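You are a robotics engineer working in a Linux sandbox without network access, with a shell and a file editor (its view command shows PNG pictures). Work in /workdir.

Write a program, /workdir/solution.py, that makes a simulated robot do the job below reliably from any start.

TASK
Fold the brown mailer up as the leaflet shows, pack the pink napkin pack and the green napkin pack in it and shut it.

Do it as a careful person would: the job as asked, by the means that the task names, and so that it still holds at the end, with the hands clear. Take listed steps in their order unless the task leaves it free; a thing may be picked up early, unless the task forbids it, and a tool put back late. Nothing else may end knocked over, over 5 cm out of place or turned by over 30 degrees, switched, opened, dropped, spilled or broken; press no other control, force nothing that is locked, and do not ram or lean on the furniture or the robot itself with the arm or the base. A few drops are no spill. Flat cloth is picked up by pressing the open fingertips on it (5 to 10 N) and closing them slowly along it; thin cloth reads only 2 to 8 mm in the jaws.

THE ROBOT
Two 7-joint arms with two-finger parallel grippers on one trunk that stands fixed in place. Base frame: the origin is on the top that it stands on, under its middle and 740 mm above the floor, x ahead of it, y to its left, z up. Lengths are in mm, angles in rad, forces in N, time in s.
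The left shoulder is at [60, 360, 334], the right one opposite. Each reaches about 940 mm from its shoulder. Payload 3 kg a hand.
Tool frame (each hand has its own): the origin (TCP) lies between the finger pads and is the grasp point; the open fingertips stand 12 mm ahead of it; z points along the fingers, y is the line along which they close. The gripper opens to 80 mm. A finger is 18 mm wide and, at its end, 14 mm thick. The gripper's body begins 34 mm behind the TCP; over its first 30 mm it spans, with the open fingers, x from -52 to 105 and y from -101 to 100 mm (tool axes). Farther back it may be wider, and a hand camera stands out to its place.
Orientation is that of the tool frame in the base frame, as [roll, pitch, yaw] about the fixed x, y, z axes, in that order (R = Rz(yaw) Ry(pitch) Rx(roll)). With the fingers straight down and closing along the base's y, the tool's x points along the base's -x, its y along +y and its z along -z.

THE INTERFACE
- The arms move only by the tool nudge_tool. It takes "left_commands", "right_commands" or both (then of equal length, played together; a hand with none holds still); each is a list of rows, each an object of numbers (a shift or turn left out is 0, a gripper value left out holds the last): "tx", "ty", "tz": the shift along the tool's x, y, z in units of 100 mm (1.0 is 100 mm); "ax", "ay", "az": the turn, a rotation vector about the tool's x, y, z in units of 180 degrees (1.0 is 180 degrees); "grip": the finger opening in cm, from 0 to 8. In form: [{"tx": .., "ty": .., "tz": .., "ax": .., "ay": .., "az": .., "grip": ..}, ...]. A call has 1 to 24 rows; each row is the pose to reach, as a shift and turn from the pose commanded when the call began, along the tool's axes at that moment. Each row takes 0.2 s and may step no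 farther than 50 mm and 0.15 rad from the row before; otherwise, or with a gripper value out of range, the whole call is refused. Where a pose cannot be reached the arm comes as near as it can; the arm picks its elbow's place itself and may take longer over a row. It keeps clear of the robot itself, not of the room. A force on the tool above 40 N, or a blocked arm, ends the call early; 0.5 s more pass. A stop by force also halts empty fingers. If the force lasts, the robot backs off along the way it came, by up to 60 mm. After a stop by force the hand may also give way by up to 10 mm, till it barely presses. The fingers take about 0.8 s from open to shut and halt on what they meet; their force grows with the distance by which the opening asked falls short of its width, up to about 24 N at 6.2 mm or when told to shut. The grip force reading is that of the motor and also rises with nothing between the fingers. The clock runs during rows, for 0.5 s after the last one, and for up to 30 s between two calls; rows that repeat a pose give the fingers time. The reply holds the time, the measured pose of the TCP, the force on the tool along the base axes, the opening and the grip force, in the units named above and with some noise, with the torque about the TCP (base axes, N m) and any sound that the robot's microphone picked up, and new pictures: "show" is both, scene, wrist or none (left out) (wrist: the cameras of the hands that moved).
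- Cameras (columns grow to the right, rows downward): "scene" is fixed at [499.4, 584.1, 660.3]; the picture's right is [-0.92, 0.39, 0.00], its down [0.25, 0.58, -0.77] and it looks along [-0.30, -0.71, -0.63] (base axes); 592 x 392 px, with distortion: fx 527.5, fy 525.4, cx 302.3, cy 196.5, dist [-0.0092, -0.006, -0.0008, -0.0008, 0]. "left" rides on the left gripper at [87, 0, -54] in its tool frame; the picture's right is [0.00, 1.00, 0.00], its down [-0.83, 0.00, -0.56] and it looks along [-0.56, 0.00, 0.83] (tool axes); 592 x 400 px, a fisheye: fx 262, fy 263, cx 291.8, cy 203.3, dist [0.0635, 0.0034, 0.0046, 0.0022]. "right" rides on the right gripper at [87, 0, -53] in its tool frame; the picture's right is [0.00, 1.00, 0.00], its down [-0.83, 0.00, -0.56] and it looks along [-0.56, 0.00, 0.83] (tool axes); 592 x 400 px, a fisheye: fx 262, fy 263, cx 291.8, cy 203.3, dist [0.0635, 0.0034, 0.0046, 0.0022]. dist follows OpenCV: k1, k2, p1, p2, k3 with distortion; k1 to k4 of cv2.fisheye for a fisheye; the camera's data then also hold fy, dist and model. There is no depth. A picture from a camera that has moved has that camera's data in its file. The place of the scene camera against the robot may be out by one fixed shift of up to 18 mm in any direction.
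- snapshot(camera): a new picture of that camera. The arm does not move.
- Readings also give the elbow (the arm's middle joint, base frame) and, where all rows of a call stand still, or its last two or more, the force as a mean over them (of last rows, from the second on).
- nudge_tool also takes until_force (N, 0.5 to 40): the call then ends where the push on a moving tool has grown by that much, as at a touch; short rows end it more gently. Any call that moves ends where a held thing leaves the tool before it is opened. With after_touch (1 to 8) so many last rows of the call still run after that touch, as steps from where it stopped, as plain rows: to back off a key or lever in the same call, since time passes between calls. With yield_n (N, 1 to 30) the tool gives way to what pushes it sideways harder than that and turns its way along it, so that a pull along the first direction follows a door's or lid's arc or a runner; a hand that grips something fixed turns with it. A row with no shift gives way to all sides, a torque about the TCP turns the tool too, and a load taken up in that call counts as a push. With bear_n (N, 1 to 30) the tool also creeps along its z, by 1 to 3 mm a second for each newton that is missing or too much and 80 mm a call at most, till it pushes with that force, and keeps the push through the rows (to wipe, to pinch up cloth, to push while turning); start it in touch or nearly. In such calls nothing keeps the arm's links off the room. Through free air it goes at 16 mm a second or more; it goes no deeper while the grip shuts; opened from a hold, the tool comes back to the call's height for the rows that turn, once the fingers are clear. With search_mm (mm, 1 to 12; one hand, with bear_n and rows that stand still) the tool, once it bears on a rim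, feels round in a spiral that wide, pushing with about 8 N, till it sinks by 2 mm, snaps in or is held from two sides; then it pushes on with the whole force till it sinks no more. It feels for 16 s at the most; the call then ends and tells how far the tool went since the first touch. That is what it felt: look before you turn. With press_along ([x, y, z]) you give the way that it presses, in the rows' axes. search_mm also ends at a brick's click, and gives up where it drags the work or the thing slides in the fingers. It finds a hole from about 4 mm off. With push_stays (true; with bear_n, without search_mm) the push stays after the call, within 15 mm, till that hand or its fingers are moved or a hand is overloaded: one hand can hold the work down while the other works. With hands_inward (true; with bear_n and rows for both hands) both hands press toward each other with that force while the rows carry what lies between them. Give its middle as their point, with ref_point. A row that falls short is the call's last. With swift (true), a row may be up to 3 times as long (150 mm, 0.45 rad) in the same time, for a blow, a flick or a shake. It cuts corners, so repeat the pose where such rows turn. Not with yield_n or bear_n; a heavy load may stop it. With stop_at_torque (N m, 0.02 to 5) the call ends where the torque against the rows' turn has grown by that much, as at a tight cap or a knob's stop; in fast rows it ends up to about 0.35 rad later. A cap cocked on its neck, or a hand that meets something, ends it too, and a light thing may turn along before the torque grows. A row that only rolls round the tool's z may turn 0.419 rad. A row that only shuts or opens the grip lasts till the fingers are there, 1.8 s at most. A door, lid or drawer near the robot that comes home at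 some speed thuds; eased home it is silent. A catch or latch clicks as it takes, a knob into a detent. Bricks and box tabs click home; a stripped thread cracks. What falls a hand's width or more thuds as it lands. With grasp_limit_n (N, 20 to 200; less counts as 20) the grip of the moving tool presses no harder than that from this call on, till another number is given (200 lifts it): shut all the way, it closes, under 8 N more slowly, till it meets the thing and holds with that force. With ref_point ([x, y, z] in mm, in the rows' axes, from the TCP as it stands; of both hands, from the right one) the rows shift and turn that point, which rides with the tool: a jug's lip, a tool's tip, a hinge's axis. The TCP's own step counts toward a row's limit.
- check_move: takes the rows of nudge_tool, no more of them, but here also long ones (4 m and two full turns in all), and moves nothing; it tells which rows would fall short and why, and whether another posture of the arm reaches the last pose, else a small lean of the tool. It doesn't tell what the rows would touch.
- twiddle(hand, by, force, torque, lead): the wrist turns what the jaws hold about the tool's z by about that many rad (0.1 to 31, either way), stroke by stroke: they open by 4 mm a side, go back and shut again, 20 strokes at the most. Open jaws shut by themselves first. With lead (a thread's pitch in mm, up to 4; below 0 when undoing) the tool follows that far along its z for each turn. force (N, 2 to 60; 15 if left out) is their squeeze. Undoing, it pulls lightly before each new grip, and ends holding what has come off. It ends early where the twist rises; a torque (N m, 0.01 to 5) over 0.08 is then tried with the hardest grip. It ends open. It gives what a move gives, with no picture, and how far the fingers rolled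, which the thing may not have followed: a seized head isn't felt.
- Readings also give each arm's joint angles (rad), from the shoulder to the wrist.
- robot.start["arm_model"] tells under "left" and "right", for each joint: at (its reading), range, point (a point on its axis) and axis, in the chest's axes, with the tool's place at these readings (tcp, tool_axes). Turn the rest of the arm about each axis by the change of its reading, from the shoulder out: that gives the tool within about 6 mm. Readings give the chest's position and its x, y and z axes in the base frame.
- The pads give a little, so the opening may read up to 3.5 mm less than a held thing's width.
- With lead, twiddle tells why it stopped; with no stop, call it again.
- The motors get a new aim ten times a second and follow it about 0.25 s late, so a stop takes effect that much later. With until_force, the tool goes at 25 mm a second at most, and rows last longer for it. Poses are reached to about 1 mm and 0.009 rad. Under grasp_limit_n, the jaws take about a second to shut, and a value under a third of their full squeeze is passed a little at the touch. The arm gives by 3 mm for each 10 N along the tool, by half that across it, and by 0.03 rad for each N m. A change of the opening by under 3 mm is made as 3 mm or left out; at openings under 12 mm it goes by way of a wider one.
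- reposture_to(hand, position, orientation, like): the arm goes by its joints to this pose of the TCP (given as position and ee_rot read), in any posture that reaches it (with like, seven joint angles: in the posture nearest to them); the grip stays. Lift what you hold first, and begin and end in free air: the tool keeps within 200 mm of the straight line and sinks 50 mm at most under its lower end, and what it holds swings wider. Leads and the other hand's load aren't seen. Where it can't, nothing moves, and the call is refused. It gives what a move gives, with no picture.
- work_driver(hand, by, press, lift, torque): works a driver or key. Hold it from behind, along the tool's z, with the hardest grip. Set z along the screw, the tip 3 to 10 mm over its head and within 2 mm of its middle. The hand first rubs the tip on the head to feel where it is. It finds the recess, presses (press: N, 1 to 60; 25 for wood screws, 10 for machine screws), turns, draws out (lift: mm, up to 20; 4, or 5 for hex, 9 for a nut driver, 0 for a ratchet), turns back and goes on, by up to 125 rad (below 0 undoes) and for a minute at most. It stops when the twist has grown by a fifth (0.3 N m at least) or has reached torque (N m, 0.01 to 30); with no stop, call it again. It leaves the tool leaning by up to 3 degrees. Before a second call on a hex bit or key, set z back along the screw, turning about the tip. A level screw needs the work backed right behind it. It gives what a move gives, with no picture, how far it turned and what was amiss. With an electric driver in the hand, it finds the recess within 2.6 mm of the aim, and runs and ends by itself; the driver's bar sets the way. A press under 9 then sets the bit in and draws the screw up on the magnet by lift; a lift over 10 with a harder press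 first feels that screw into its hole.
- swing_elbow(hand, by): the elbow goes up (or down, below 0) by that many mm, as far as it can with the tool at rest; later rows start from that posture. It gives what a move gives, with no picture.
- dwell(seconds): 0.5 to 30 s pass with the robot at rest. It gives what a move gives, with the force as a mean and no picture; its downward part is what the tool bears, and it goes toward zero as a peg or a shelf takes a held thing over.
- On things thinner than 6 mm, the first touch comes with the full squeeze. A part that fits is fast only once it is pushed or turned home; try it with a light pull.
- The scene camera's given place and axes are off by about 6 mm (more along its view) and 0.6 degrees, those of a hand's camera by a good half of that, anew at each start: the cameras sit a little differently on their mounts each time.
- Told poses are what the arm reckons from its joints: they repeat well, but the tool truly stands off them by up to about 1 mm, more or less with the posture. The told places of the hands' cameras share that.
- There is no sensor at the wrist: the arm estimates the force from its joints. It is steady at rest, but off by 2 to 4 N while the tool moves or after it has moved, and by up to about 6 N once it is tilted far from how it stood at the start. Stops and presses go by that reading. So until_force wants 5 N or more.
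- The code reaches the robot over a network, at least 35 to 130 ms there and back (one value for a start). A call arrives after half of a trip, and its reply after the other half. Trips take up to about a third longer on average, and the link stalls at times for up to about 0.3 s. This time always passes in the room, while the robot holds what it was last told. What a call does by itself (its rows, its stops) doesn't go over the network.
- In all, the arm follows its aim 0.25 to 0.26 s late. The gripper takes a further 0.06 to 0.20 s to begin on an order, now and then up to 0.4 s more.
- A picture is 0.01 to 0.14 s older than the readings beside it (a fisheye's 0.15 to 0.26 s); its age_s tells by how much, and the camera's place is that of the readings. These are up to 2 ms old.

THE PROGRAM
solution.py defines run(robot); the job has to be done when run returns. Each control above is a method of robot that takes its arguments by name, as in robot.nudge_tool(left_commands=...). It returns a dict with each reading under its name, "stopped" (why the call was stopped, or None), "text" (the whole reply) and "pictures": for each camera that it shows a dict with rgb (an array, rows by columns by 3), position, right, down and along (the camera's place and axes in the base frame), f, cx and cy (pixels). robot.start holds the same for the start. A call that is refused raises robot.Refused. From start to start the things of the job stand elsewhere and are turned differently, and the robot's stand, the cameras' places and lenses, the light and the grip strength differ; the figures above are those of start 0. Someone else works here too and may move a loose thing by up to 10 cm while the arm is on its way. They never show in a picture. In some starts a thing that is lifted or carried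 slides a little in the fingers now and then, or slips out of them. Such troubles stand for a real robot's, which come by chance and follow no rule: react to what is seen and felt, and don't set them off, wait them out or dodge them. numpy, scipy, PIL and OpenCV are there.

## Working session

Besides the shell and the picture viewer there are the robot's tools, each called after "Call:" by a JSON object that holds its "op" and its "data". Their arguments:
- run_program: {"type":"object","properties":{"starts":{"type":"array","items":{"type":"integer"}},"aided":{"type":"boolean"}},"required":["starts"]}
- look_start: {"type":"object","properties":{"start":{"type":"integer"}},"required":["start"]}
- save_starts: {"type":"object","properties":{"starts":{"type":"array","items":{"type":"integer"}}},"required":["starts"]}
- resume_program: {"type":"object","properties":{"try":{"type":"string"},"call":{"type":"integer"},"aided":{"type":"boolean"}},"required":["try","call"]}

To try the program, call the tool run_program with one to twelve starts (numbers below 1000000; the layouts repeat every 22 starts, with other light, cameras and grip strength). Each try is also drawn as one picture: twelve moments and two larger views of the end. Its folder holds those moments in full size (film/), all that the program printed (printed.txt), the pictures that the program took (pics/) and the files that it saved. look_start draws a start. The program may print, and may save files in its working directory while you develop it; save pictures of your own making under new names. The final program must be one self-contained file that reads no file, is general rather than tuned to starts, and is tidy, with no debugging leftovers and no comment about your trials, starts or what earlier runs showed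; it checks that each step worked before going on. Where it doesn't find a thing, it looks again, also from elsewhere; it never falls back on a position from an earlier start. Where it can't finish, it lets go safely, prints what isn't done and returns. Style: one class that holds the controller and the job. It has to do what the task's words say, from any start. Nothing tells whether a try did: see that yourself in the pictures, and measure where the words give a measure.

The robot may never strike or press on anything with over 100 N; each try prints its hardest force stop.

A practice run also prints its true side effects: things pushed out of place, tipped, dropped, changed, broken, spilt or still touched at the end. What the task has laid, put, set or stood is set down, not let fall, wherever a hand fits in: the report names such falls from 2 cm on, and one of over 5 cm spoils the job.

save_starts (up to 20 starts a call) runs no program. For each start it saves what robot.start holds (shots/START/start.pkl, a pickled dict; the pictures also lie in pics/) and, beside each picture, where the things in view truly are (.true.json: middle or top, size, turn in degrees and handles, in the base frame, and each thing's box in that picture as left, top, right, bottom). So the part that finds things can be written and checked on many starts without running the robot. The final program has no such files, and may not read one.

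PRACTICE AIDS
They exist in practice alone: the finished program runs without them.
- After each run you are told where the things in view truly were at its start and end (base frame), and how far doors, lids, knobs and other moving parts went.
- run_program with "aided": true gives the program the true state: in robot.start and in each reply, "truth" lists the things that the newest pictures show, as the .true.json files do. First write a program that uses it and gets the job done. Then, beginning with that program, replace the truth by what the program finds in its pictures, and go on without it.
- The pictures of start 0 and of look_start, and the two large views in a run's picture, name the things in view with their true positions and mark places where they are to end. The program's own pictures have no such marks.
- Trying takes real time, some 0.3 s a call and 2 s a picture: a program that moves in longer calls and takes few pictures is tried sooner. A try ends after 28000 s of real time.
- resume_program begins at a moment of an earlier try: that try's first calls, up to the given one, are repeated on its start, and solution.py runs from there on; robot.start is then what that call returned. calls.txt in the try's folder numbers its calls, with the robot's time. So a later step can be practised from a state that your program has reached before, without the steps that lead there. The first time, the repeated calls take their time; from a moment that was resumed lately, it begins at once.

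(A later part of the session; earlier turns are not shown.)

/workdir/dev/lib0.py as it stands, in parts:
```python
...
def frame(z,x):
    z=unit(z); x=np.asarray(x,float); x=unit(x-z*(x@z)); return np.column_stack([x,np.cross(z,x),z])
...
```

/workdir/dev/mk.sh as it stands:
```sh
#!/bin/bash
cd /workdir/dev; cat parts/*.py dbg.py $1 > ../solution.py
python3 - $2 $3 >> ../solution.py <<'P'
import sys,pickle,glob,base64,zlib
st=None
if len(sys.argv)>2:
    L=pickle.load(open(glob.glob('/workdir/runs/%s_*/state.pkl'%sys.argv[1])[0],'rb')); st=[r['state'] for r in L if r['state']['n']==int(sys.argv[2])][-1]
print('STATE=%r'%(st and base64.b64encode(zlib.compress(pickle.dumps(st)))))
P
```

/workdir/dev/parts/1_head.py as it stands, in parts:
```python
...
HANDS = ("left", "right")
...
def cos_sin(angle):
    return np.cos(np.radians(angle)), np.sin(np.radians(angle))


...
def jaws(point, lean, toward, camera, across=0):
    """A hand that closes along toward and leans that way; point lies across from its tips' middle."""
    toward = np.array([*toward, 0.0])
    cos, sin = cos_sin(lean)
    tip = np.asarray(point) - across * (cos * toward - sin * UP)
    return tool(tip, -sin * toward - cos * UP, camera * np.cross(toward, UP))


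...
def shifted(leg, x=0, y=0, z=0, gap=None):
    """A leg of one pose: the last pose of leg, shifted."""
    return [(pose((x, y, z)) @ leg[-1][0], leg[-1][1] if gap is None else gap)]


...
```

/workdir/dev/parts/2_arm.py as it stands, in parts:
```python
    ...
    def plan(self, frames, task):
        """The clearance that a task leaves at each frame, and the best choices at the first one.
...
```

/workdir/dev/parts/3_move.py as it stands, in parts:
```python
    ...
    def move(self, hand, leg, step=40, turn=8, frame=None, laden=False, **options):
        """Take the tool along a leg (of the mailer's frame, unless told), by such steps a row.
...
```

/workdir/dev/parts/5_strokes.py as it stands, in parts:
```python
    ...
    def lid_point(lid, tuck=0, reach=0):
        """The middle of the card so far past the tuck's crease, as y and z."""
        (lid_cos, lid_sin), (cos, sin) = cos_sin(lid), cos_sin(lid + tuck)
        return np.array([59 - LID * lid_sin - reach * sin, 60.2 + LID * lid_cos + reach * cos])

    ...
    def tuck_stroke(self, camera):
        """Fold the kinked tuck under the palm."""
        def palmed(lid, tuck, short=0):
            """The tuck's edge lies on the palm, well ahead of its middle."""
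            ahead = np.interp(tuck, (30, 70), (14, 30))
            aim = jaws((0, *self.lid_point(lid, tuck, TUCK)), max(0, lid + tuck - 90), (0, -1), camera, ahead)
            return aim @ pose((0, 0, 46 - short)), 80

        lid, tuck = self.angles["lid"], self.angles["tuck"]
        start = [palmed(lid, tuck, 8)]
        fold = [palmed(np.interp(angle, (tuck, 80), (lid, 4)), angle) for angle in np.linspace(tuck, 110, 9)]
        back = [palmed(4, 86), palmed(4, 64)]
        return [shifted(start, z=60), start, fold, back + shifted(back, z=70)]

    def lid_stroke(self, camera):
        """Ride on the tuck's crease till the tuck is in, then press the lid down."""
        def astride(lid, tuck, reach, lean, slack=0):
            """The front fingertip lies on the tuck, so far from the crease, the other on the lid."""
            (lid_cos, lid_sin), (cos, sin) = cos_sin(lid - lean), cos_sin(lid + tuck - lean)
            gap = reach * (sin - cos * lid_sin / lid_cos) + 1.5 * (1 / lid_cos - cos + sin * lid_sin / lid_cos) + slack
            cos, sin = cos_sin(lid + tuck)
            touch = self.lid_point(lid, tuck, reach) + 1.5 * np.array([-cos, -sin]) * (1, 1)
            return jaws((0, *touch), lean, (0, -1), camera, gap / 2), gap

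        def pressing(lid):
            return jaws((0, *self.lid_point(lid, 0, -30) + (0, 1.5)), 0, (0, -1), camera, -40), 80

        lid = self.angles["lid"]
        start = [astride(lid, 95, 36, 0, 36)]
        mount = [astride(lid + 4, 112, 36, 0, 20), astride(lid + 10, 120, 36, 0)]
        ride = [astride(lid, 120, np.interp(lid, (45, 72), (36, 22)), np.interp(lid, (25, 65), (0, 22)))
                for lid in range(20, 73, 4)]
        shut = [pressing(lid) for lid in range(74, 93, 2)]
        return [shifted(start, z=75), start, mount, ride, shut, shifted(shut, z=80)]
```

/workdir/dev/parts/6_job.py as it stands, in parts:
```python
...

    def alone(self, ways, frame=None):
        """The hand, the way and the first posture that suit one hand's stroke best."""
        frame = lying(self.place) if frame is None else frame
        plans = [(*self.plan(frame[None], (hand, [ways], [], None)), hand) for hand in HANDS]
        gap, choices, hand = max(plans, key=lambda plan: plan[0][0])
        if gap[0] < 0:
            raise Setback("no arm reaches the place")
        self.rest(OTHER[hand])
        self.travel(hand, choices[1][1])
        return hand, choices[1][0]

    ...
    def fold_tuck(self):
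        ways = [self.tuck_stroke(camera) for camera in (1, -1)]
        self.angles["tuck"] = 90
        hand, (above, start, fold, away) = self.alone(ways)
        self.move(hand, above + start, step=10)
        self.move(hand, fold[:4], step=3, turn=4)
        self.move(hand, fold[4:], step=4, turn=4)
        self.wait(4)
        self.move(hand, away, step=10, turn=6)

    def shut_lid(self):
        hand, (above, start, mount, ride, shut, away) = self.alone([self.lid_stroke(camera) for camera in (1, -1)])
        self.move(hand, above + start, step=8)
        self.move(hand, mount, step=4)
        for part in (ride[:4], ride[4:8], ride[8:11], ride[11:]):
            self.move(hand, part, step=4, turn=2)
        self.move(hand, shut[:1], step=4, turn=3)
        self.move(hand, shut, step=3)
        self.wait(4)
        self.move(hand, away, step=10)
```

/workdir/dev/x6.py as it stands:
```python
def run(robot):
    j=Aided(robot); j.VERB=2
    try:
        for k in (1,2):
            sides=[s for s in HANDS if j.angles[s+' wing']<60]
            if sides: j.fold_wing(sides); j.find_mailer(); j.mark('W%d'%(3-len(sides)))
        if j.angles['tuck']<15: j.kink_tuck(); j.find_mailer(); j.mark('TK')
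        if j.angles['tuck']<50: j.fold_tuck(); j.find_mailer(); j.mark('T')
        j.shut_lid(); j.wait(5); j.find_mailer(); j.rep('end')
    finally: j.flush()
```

```bash
cd /workdir/dev; python3 - <<'P'
p='parts/6_job.py'; s=open(p).read()
s=s.replace("def alone(self, ways, frame=None):","def alone(self, ways, frame=None, **angles):")
s=s.replace("""        plans = [(*self.plan(frame[None], (hand, [ways], [], None)), hand) for hand in HANDS]
""","""        now, self.angles = self.angles, {**self.angles, **angles}
        plans = [(*self.plan(frame[None], (hand, [ways], [], None)), hand) for hand in HANDS]
        self.angles = now
""")
s=s.replace("""        self.angles["tuck"] = 90
        hand, (above, start, fold, away) = self.alone(ways)""","""        hand, (above, start, fold, away) = self.alone(ways, tuck=100)""")
s=s.replace("for camera in (1, -1)])\n        self.move(hand, above + start, step=8)","for camera in (1, -1)], lid=90, tuck=90)\n        self.move(hand, above + start, step=8)")
open(p,'w').write(s)
p='parts/5_strokes.py'; s=open(p).read()
s=s.replace("(tuck, 80), (lid, 4)), angle) for angle in np.linspace(tuck, 110, 9)]","(tuck, 55), (lid, 9)), angle) for angle in np.linspace(tuck, 107, 9)]").replace("[palmed(4, 86), palmed(4, 64)]","[palmed(7, 83), palmed(4, 62)]")
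open(p,'w').write(s)
P
./mk.sh x6.py; time timeout -s INT 300 python3 -u mock.py 18 TK 2>&1 | grep -v '!!.*l7_0|[lt]' | cut -c1-200 | tail -22
```

```text
69 away M-0+3+0 ld=2 t=61 |l F0,0,0 w80.0 {left_palm|tuck flap: 10.8, left_f_|lid: 1.2, left_f|lid: 7.2}
== T: call 69 t31 cpu5
71 shut_lid M+0+0+0 tilt4 ld=5 t=96 |l F-0,-1,4 w73.7 {left_f|tuck flap: 3.5}
72 mount M-0+0+0 ld=10 t=121 |l F-0,-2,6 w34.9 e2 {left_f|tuck flap: 3.2, left_f|lid: 2.0}
73 part M-0+0+0 ld=29 |l F-0,-3,8 w39.6 e2 {left_f|tuck flap: 2.9, left_f|lid: 2.3}
74 part M+0-4+0 ld=32 |l F-0,0,5 w41.9 {left_f|tuck flap: 3.5, left_f|lid: 17.6}
Traceback (most recent call last):
  File "/workdir/dev/mock.py", line 273, in <module>
    try: ns['run'](r)
         ~~~~~~~~~^^^
  File "/workdir/solution.py", line 1064, in run
    j.shut_lid(); j.wait(5); j.find_mailer(); j.rep('end')
    ~~~~~~~~~~^^
  File "/workdir/solution.py", line 976, in shut_lid
    self.move(hand, part, step=4, turn=2)
    ~~~~~~~~~^^^^^^^^^^^^^^^^^^^^^^^^^^^^
  File "/workdir/solution.py", line 1027, in move
    try: r=super().move(hand,leg,*a,**k)
           ~~~~~~~~~~~~^^^^^^^^^^^^^^^^^
  File "/workdir/solution.py", line 465, in move
    raise Setback(f"the {hand} hand was {stop}")
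Setback: the left hand was stopped (left hand): force 40 N
real	0m7.851s
user	0m6.890s
sys	0m0.187s
```

```bash
cd /workdir/dev; sed -i 's/        j.shut_lid(); j.wait(5)/        if j.mock: j.note(robot.put(None,{"left wing":92,"right wing":92}))\n        j.shut_lid(); j.wait(5)/' x6.py; ./mk.sh x6.py; time timeout -s INT 300 python3 -u mock.py 18 T 2>&1 | grep -v '!!.*l7_0|[lt]' | cut -c1-200 | tail -22
```

```text
71 shut_lid M+0+0+0 tilt4 ld=5 t=96 lw=92 rw=92 |l F-0,-1,4 w73.7 {left_f|tuck flap: 3.5}
72 mount M-0+0+0 ld=10 t=121 |l F0,-2,6 w34.9 e2 {left_f|tuck flap: 3.2, left_f|lid: 2.1}
73 part M-0+0+0 ld=29 |l F-0,-3,8 w39.6 e2 {left_f|tuck flap: 2.9, left_f|lid: 2.3}
74 part M+0+2+0 ld=45 t=117 |l F-0,-4,10 w41.9 e3 {left_f|lid: 5.5, left_f|tuck flap: 3.0}
75 part M-0+4+0 ld=58 t=115 |l F0,-2,6 w38.4 e2 {left_f|lid: 6.1, left_f|tuck flap: 3.6}
76 part M-0+8+0 ld=71 t=102 |l F0,-2,4 w35.8 {left_f|lid: 6.3, left_f|tuck flap: 3.9}
77 shut_lid M+0-15+0 ld=69 t=71 |l F0,2,3 w80.0 {left_f|lid: 2.2}
78 shut M-0-14+0 ld=86 t=56 |l F-0,-5,19 w79.4 e6 {left_f|lid: 10.2}
80 away M+0-24+0 ld=52 t=71 |l F0,0,0 w80.0 {left_f|lid: 1.3}
81 end M+0+0+0  {}
real 4.8057873249053955
real	0m5.502s
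user	0m5.336s
sys	0m0.106s
```

```bash
cd /workdir/dev; python3 - <<'P'
p='parts/5_strokes.py'; s=open(p).read()
a=s.index("    def lid_stroke")
s=s[:a]+'''    def lid_stroke(self, camera):
        """Ride on the tuck's crease till the tuck is in, then press the lid down."""
        def astride(lid, tuck, slack=0):
            """The front fingertip lies on the tuck and the other one on the lid."""
            (lid_cos, lid_sin), (cos, sin) = cos_sin(lid), cos_sin(lid + tuck)
            spread, card = sin - cos * lid_sin / lid_cos, 1.5 * (1 / lid_cos - cos + sin * lid_sin / lid_cos)
            reach = min(37, (78 - card) / spread)
            gap = reach * spread + card + slack
            touch = self.lid_point(lid, tuck, reach) + 1.5 * np.array([cos, sin])
            return jaws((0, *touch), 0, (0, -1), camera, gap / 2), gap

        def pressing(lid, back):
            return jaws((0, *self.lid_point(lid, -0, -back) + (0, 1.5)), 0, (0, -1), camera, -39), 78

        lid = self.angles["lid"]
        start = [astride(lid + 4, 92, 34)]
        mount = [astride(lid + 8, 110, 20), astride(lid + 13, 120)]
        ride = [astride(lid, np.interp(lid, (55, 70), (122, 114))) for lid in range(22, 71, 3)]
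        shut = [pressing(lid, np.interp(lid, (73, 86), (72, 45))) for lid in range(73, 93, 2)]
        return [shifted(start, z=75), start, mount, ride, shut, shifted(shut, z=80)]
'''
open(p,'w').write(s)
p='parts/6_job.py'; s=open(p).read()
s=s.replace("(ride[:4], ride[4:8], ride[8:11], ride[11:])","(ride[:6], ride[6:11], ride[11:14], ride[14:])").replace("self.move(hand, shut[:1], step=4, turn=3)","self.move(hand, shut[:3], step=3)").replace("self.move(hand, shut, step=3)","self.move(hand, shut[3:], step=3)")
open(p,'w').write(s)
P
./mk.sh x6.py; time timeout -s INT 300 python3 -u mock.py 18 T 2>&1 | grep -v '!!.*l7_0|[lt]' | cut -c1-200 | tail -22
```

```text
71 shut_lid M+0+0+0 t=64 lw=92 rw=92 |l F0,0,0 w73.0 {left_f|tuck flap: 3.4}
72 mount M+0-3+0 ld=7 t=55 |l F0,6,24 w43.3 e7 {left_f|lid: 20.3, left_palm|tuck flap: 17.0, left_f_|tuck flap: 10.1}
73 part M-0-5+0 ld=20 t=66 |l F-0,5,33 w59.7 e10 {left_f|lid: 21.6, left_palm|tuck flap: 18.6, left_f_|tuck flap: 22.9}
74 part M-0-17+0 bw=92 ld=12 t=75 |l F-0,6,16 w51.7 {left_f|lid: 18.2, left_f_|tuck flap: 10.9}
Traceback (most recent call last):
  File "/workdir/dev/mock.py", line 273, in <module>
    try: ns['run'](r)
         ~~~~~~~~~^^^
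  File "/workdir/solution.py", line 1065, in run
    j.shut_lid(); j.wait(5); j.find_mailer(); j.rep('end')
    ~~~~~~~~~~^^
  File "/workdir/solution.py", line 976, in shut_lid
    self.move(hand, part, step=4, turn=2)
    ~~~~~~~~~^^^^^^^^^^^^^^^^^^^^^^^^^^^^
  File "/workdir/solution.py", line 1027, in move
    try: r=super().move(hand,leg,*a,**k)
           ~~~~~~~~~~~~^^^^^^^^^^^^^^^^^
  File "/workdir/solution.py", line 465, in move
    raise Setback(f"the {hand} hand was {stop}")
Setback: the left hand was stopped (left hand): force 40 N
real	0m3.537s
user	0m3.201s
sys	0m0.209s
```

```bash
cd /workdir/dev; python3 - <<'P'
p='parts/5_strokes.py'; s=open(p).read()
a=s.index("    def lid_stroke")
s=s[:a]+'''    def lid_stroke(self, camera):
        """Ride on the tuck's crease till the tuck is in, then press the lid down."""
        def on_tuck(lid, tuck, reach, gap):
            touch = self.lid_point(lid, tuck, reach) + 1.5 * np.array(cos_sin(lid + tuck))
            return jaws((0, *touch), 0, (0, -1), camera, gap / 2), gap

        def astride(lid, tuck):
            """The front fingertip lies on the tuck and the other one on the lid."""
            (lid_cos, lid_sin), (cos, sin) = cos_sin(lid), cos_sin(lid + tuck)
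            spread, card = sin - cos * lid_sin / lid_cos, 1.5 * (1 / lid_cos - cos + sin * lid_sin / lid_cos)
            reach = min(37, (78 - card) / spread)
            return on_tuck(lid, tuck, reach, reach * spread + card)

        def pressing(lid, back):
            return jaws((0, *self.lid_point(lid, 0, -back) + (0, 1.5)), 0, (0, -1), camera, -39), 78

        lid, tuck = self.angles["lid"], self.angles["tuck"]
        start = [on_tuck(lid, tuck, 28, 70)]
        mount = [on_tuck(lid + 6, 88, 30, 66), on_tuck(lid + 11, 108, 34, 54), astride(lid + 15, 120)]
        ride = [astride(lid, np.interp(lid, (55, 70), (122, 114))) for lid in range(25, 71, 3)]
        shut = [pressing(lid, np.interp(lid, (73, 86), (72, 45))) for lid in range(73, 93, 2)]
        return [shifted(start, z=50), start, mount, ride, shut, shifted(shut, z=80)]
'''
open(p,'w').write(s)
P
./mk.sh x6.py; time timeout -s INT 300 python3 -u mock.py 18 T 2>&1 | grep -v '!!.*l7_0|[lt]' | cut -c1-200 | tail -22
```

```text
71 shut_lid M+0+0+0 t=69 lw=92 rw=92 |l F0,-0,1 w70.0 {left_f|tuck flap: 0.7}
72 mount M+0+0+0 tilt3 ld=29 t=117 |l F-0,-4,10 w36.9 e3 {left_f|tuck flap: 5.9}
73 part M+0+22+0 ld=52 t=83 |l F0,-2,3 w45.0 {left_f|tuck flap: 4.9}
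74 part M+0+24+0 ld=65 t=73 |l F0,-2,5 w59.1 {left_f|tuck flap: 1.6, left_f|lid: 2.3}
75 part M+0+25+0 ld=74 t=66 |l F0,-2,5 w77.7 e2 {left_f|lid: 2.7, left_f|tuck flap: 0.3}
76 part M+0+24+0 ld=76 |l F0,2,4 w78.3 {left_f|lid: 2.2}
77 shut_lid M+0+3+0  |l F-0,2,4 w78.3 {left_f|lid: 2.3}
78 shut_lid M+0-15+0 ld=85 t=59 |l F-0,0,13 w78.1 e4 {left_f|lid: 7.4}
80 away M+0-19+0 ld=52 t=66 |l F0,0,0 w78.0 {left_f|lid: 1.4}
81 end M+0+0+0  {}
real 6.234540700912476
real	0m7.527s
user	0m6.690s
sys	0m0.128s
```

```bash
cd /workdir/dev; python3 - <<'P'
p='parts/5_strokes.py'; s=open(p).read()
a=s.index("    def lid_stroke")
s=s[:a]+'''    def lid_stroke(self, camera):
        """Pinch tuck and lid together, carry them round till the tuck is in, and press the lid down."""
        def on_tuck(lid, tuck, reach, gap, lean=0):
            touch = self.lid_point(lid, tuck, reach) + 1.5 * np.array(cos_sin(lid + tuck))
            return jaws((0, *touch), lean, (0, -1), camera, gap / 2), gap

        def on_lid(lid, back, gap, lean=0):
            touch = self.lid_point(lid) + back * np.array(cos_sin(lid - 90)) + 1.5 * np.array(cos_sin(lid))
            return jaws((0, *touch), lean, (0, -1), camera, -gap / 2), gap

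        def pinched(lid, lean, tuck=128, reach=33):
            """The pose and the gap, and how far from the crease the rear fingertip lies on the lid."""
            (lid_cos, lid_sin), (cos, sin) = cos_sin(lid - lean), cos_sin(lid + tuck - lean)
            back = (-reach * cos - 1.5 * (sin - lid_sin)) / lid_cos
            aim, gap = on_lid(lid, back, reach * sin + back * lid_sin + 1.5 * (lid_cos - cos), lean)
            return (aim, gap - 2), back

        lid, tuck = self.angles["lid"], self.angles["tuck"]
        start = [on_tuck(lid, tuck, 30, 70)]
        mount = [on_tuck(2, 88, 33, 60), on_tuck(3, 105, 33, 44), on_tuck(5, 118, 33, 33), pinched(8, 0)[0]]
        ride = [pinched(lid, np.clip(lid - 30, 0, 34))[0] for lid in range(12, 73, 3)]
        back = pinched(72, 34)[1]
        loose = [on_lid(73, back, gap, lean) for gap, lean in zip(np.linspace(ride[-1][1] + 4, 70, 12), np.linspace(31, 0, 12))]
        shut = [on_lid(lid, back, 70) for lid in range(75, 93, 2)]
        return [shifted(start, z=50), start, mount, ride, loose, shut, shifted(shut, z=80)]
'''
s=s.replace("np.linspace(tuck, 107, 9)]","np.linspace(tuck, 116, 9)]").replace("[palmed(7, 83), palmed(4, 62)]","[palmed(7, 88), palmed(4, 66)]")
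open(p,'w').write(s)
p='parts/6_job.py'; s=open(p).read()
s=s.replace("(above, start, mount, ride, shut, away)","(above, start, mount, ride, loose, shut, away)").replace("(ride[:6], ride[6:11], ride[11:14], ride[14:])","(ride[:6], ride[6:11], ride[11:16], ride[16:])").replace("self.move(hand, shut[:3], step=3)","self.move(hand, loose, step=3)").replace("self.move(hand, shut[3:], step=3)","self.move(hand, shut, step=3)")
open(p,'w').write(s)
P
./mk.sh x6.py; time timeout -s INT 300 python3 -u mock.py 18 TK 2>&1 | grep -v '!!.*l7_0|[lt]' | cut -c1-200 | tail -22
```

```text
63 fold_tuck M+0+0+0  |r F0,0,0 w80.0 {}
64 fold_tuck M-0+0+0 tilt2 ld=6 t=65 |r F-0,-2,5 w80.0 e2 {right_palm|tuck flap: 4.2}
65 fold_tuck M-0+1+0 tilt5 t=110 |r F0,-1,4 w80.0 {right_palm|tuck flap: 3.3, lid|right_f: 1.5}
67 away M-0+4+0 ld=2 t=64 |r F0,0,0 w80.0 {lid|right_f_: 2.1, right_palm|tuck flap: 2.4, lid|right_f: 1.1}
== T: call 67 t27 cpu5
70 shut_lid M+0+0+0 t=71 lw=92 rw=92 |l F-0,-0,1 w70.0 {left_f|tuck flap: 0.8}
71 mount M+0+0+0 ld=12 t=130 |l F-0,-3,11 w27.1 e3 {left_f|tuck flap: 6.8}
72 part M+0+0+0 ld=27 t=125 |l F-0,-4,9 w30.8 e3 {left_f|tuck flap: 4.4, left_f|lid: 1.6}
73 part M+0+1+0 ld=42 |l F-0,-3,7 w32.3 e2 {left_f|lid: 3.2, left_f|tuck flap: 3.7}
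74 part M+0+3+0 ld=57 t=124 |l F-0,-2,4 w32.6 {left_f|lid: 3.7, left_f|tuck flap: 3.7}
75 part M+0+11+0 ld=73 t=108 |l F-0,-2,5 w35.8 e2 {left_f|lid: 6.0, left_f|tuck flap: 3.6}
76 loose M+0+10+0 t=101 |l F-0,2,4 w70.3 {left_f|lid: 2.3}
77 shut M+0+10+0 ld=90 t=90 |l F-0,1,3 w70.1 {left_f|lid: 2.0}
79 away M+0+9+0 ld=78 t=99 |l F0,0,0 w70.0 {}
80 end M+0+0+0 ld=69 t=101 {}
real 12.419299602508545
real	0m13.564s
user	0m12.853s
sys	0m0.283s
```

```bash
cd /workdir/dev; ls; wc -l parts/*.py dbg.py x6.py mock.py; cat mk.sh; cat x6.py; cat dbg.py
```

```text
cam.py
ck
dbg.py
e1.py
e10.py
e11.py
e12.py
e13.py
e14.py
e15.py
e16.py
e2.py
e3.py
e4.py
e5.py
e6.py
e7.py
e8.py
e9.py
geo.py
kin.py
lib0.py
lock.py
log.pkl
mk.sh
mock.py
mont.py
old
parts
pl.py
rd.py
t1.py
t2.py
t3.py
t4.py
x1.py
x2.py
x3.py
x4.py
x5.py
x6.py
  199 parts/1_head.py
  230 parts/2_arm.py
  130 parts/3_move.py
  153 parts/5_strokes.py
  273 parts/6_job.py
   75 dbg.py
   11 x6.py
  275 mock.py
 1346 total
#!/bin/bash
cd /workdir/dev; cat parts/*.py dbg.py $1 > ../solution.py
python3 - $2 $3 >> ../solution.py <<'P'
import sys,pickle,glob,base64,zlib
st=None
if len(sys.argv)>2:
    L=pickle.load(open(glob.glob('/workdir/runs/%s_*/state.pkl'%sys.argv[1])[0],'rb')); st=[r['state'] for r in L if r['state']['n']==int(sys.argv[2])][-1]
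print('STATE=%r'%(st and base64.b64encode(zlib.compress(pickle.dumps(st)))))
P
def run(robot):
    j=Aided(robot); j.VERB=2
    try:
        for k in (1,2):
            sides=[s for s in HANDS if j.angles[s+' wing']<60]
            if sides: j.fold_wing(sides); j.find_mailer(); j.mark('W%d'%(3-len(sides)))
        if j.angles['tuck']<15: j.kink_tuck(); j.find_mailer(); j.mark('TK')
        if j.angles['tuck']<50: j.fold_tuck(); j.find_mailer(); j.mark('T')
        if j.mock: j.note(robot.put(None,{"left wing":92,"right wing":92}))
        j.shut_lid(); j.wait(5); j.find_mailer(); j.rep('end')
    finally: j.flush()


import re, pickle, glob, time, copy, sys
np.set_printoptions(precision=1, suppress=True, linewidth=200)
TNAME={n:'brown mailer '+n.replace('tuck','tuck flap').replace('wing','lid wing') for n in PANELS if n!='base'}
EDGES=[415,392,405,298,448,390,392,408,298,335,340,398,298,392,350,402,298,438,455,650,650,358]
LAY=[(261,-123),(234,10),(218,119),(165,172),(282,36),(220,10),(270,-132),(247,45),(116,182),(161,62),(187,-137),(277,-81),(151,169),(255,24),(145,-165),(204,-94),(119,187),(320,0),(273,-32),(14,196),(57,-189),(153,-26)]
def short(n): return ''.join(w[0] for w in n.split())+('d' if n=='lid' else '')
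class Dev(MailerJob):
    VERB=1; AIDED=True
    def __init__(s,robot):
        super().__init__(robot); s.mock=type(robot).__name__=='Mock'; s.truth={}; s.log=[]; s.note(robot.start); s.n=0
        if s.mock:
            for h in HANDS: T=np.eye(4); T[:3,3],T[:3,:3]=robot.cmd[h]; s.aim[h]=T
            if getattr(robot,'state',None): s.__dict__.update(robot.state)
        elif robot.start['time_s']>0:
            import base64,zlib
            s.__dict__.update(pickle.loads(zlib.decompress(base64.b64decode(STATE)))); s.note(robot.start); print('state at',s.n,[round(distance(s.aim[h],s.measured(h))[0]) for h in HANDS])
    def state(s): return copy.deepcopy({k:v for k,v in s.__dict__.items() if k not in('robot','reading','log','mock')})
    def mark(s,tag=None):
        if tag: print('== %s: call %d t%.0f cpu%.0f'%(tag,s.n,s.reading['time_s'],time.process_time()))
        if s.mock:
            if tag: s.robot.dump('/workdir/dev/ck/%s.pkl'%tag,s.state())
            return
        s.log.append(dict(key=(s.reading['time_s'],list(s.reading['left_position']),list(s.reading['right_position'])),state=s.state(),reading={k:v for k,v in s.reading.items() if k not in('pictures','arm_model','text')}))
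        if tag: s.flush()
    def flush(s):
        if not s.mock: pickle.dump(s.log,open('state.pkl','wb'))
    def note(s,r):
        for t in r.get('truth') or []: s.truth[t['name']]=t
    def call(s,control,**a):
        r=super().call(control,**a); s.note(r); s.n+=1
        for l in (r.get('text') or '').split('\n'):
            if l and not re.match(r'(left|right)(_| joints allow)|chest|time_s|stops so far|taken|heard|stopped in row|truth|picture',l): print('   TEXT',l[:260])
        return r
    def true_place(s): m=s.truth['brown mailer']; return np.array([*m['centre'][:2],m['yaw']],float)
    def true_angles(s): return {n:s.truth[t]['now'] for n,t in TNAME.items() if t in s.truth}
    def rep(s,tag,h=None):
        if 'brown mailer' not in s.truth or s.place is None: return
        M=lying(s.place); p=s.true_place(); A=s.true_angles(); d=M[:2,:2].T@(p-s.place)[:2]; ch={n:v for n,v in A.items() if abs(v-getattr(s,'shown',{}).get(n,0))>1.4}; s.shown={**getattr(s,'shown',{}),**ch}
        o='%d %s M%+.0f%+.0f%+.0f'%(s.n,tag,*d,wrap(p[2]-s.place[2]))+(' tilt%d'%s.truth['brown mailer']['tilt'] if s.truth['brown mailer']['tilt'] else '')+' '+' '.join('%s=%.0f'%(short(n),v) for n,v in ch.items())
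        if h: o+=' |%s F%.0f,%.0f,%.0f w%.1f'%(h[0],*(M[:3,:3].T@s.reading[h+'_contact_force']),s.opening(h)); e=distance(s.aim[h],s.measured(h)); o+=' e%.0f'%e[0] if e[0]>1.5 else ''
        if s.mock and s.VERB>1: o+=' '+str(s.robot.touched()).replace("'",'')
        print(o)
    def move(s,hand,leg,*a,**k):
        f=sys._getframe(1); tag=[n for n,v in f.f_locals.items() if v is leg]; tag=tag[0] if tag else f.f_code.co_name
        try: r=super().move(hand,leg,*a,**k)
        finally:
            s.mark()
            if s.VERB: s.rep(tag,hand)
        if r: print('   heard',r)
        return r
    def opening(s,h): w=super().opening(h); return max(w,1) if s.mock else w
    def wait(s,t): super().wait(t); s.mark()
    def take_posture(s,hand,joints,like=None):
        super().take_posture(hand,joints,like); s.mark(); e=np.abs(s.joints(hand)-joints).max()
        if e>.06 and s.VERB>1: print('   posture',hand,'off %.2f'%e,like is not None)
    def haul(s,hand,stroke,joints,route): print('haul',hand,route[0],route[8],route[-1]); super().haul(hand,stroke,joints,route)
    def prepare(s,tasks):
        h,c=super().prepare(tasks); print('prepared',h,s.place,'swivels',[round(float(x[1][2]),1) for x in c if x[0]],'gap %.0f'%max(s.plan(lying(s.place)[None],t)[0][0] for t in tasks)); return h,c
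    def snap(s,c='scene'):
        if s.mock: s.robot.frames.append(s.robot.render())
        else: s.call('snapshot',camera=c); s.mark()
class Aided(Dev):
    def survey(s):
        assert s.reading['time_s']<1 or s.mock
        s.place=s.true_place(); s.lay=getattr(s.robot,"lay",None) or int(np.argmin(np.linalg.norm(np.array(LAY)-s.place[:2],axis=1))); e=EDGES[s.lay]
        s.table=np.array([(1,0,e),(-1,0,760-e),(0,1,650),(0,-1,650)],float)
        s.furniture=[{19:(EYE,(370,-122,0),(563,298,265)),20:(EYE,(370,-521,0),(563,-101,265))}.get(s.lay,(EYE,(-330,-300,0),(-130,300,265)))]
        for c in COLOURS:
            t=s.truth.get(c+' napkin pack')
            if t: s.packs[c]=np.array([*t['centre'][:2],t['yaw']],float)
    def find_mailer(s):
        if not s.mock: s.snap()
        s.place=s.true_place(); s.angles.update(s.true_angles()); s.mark()
```

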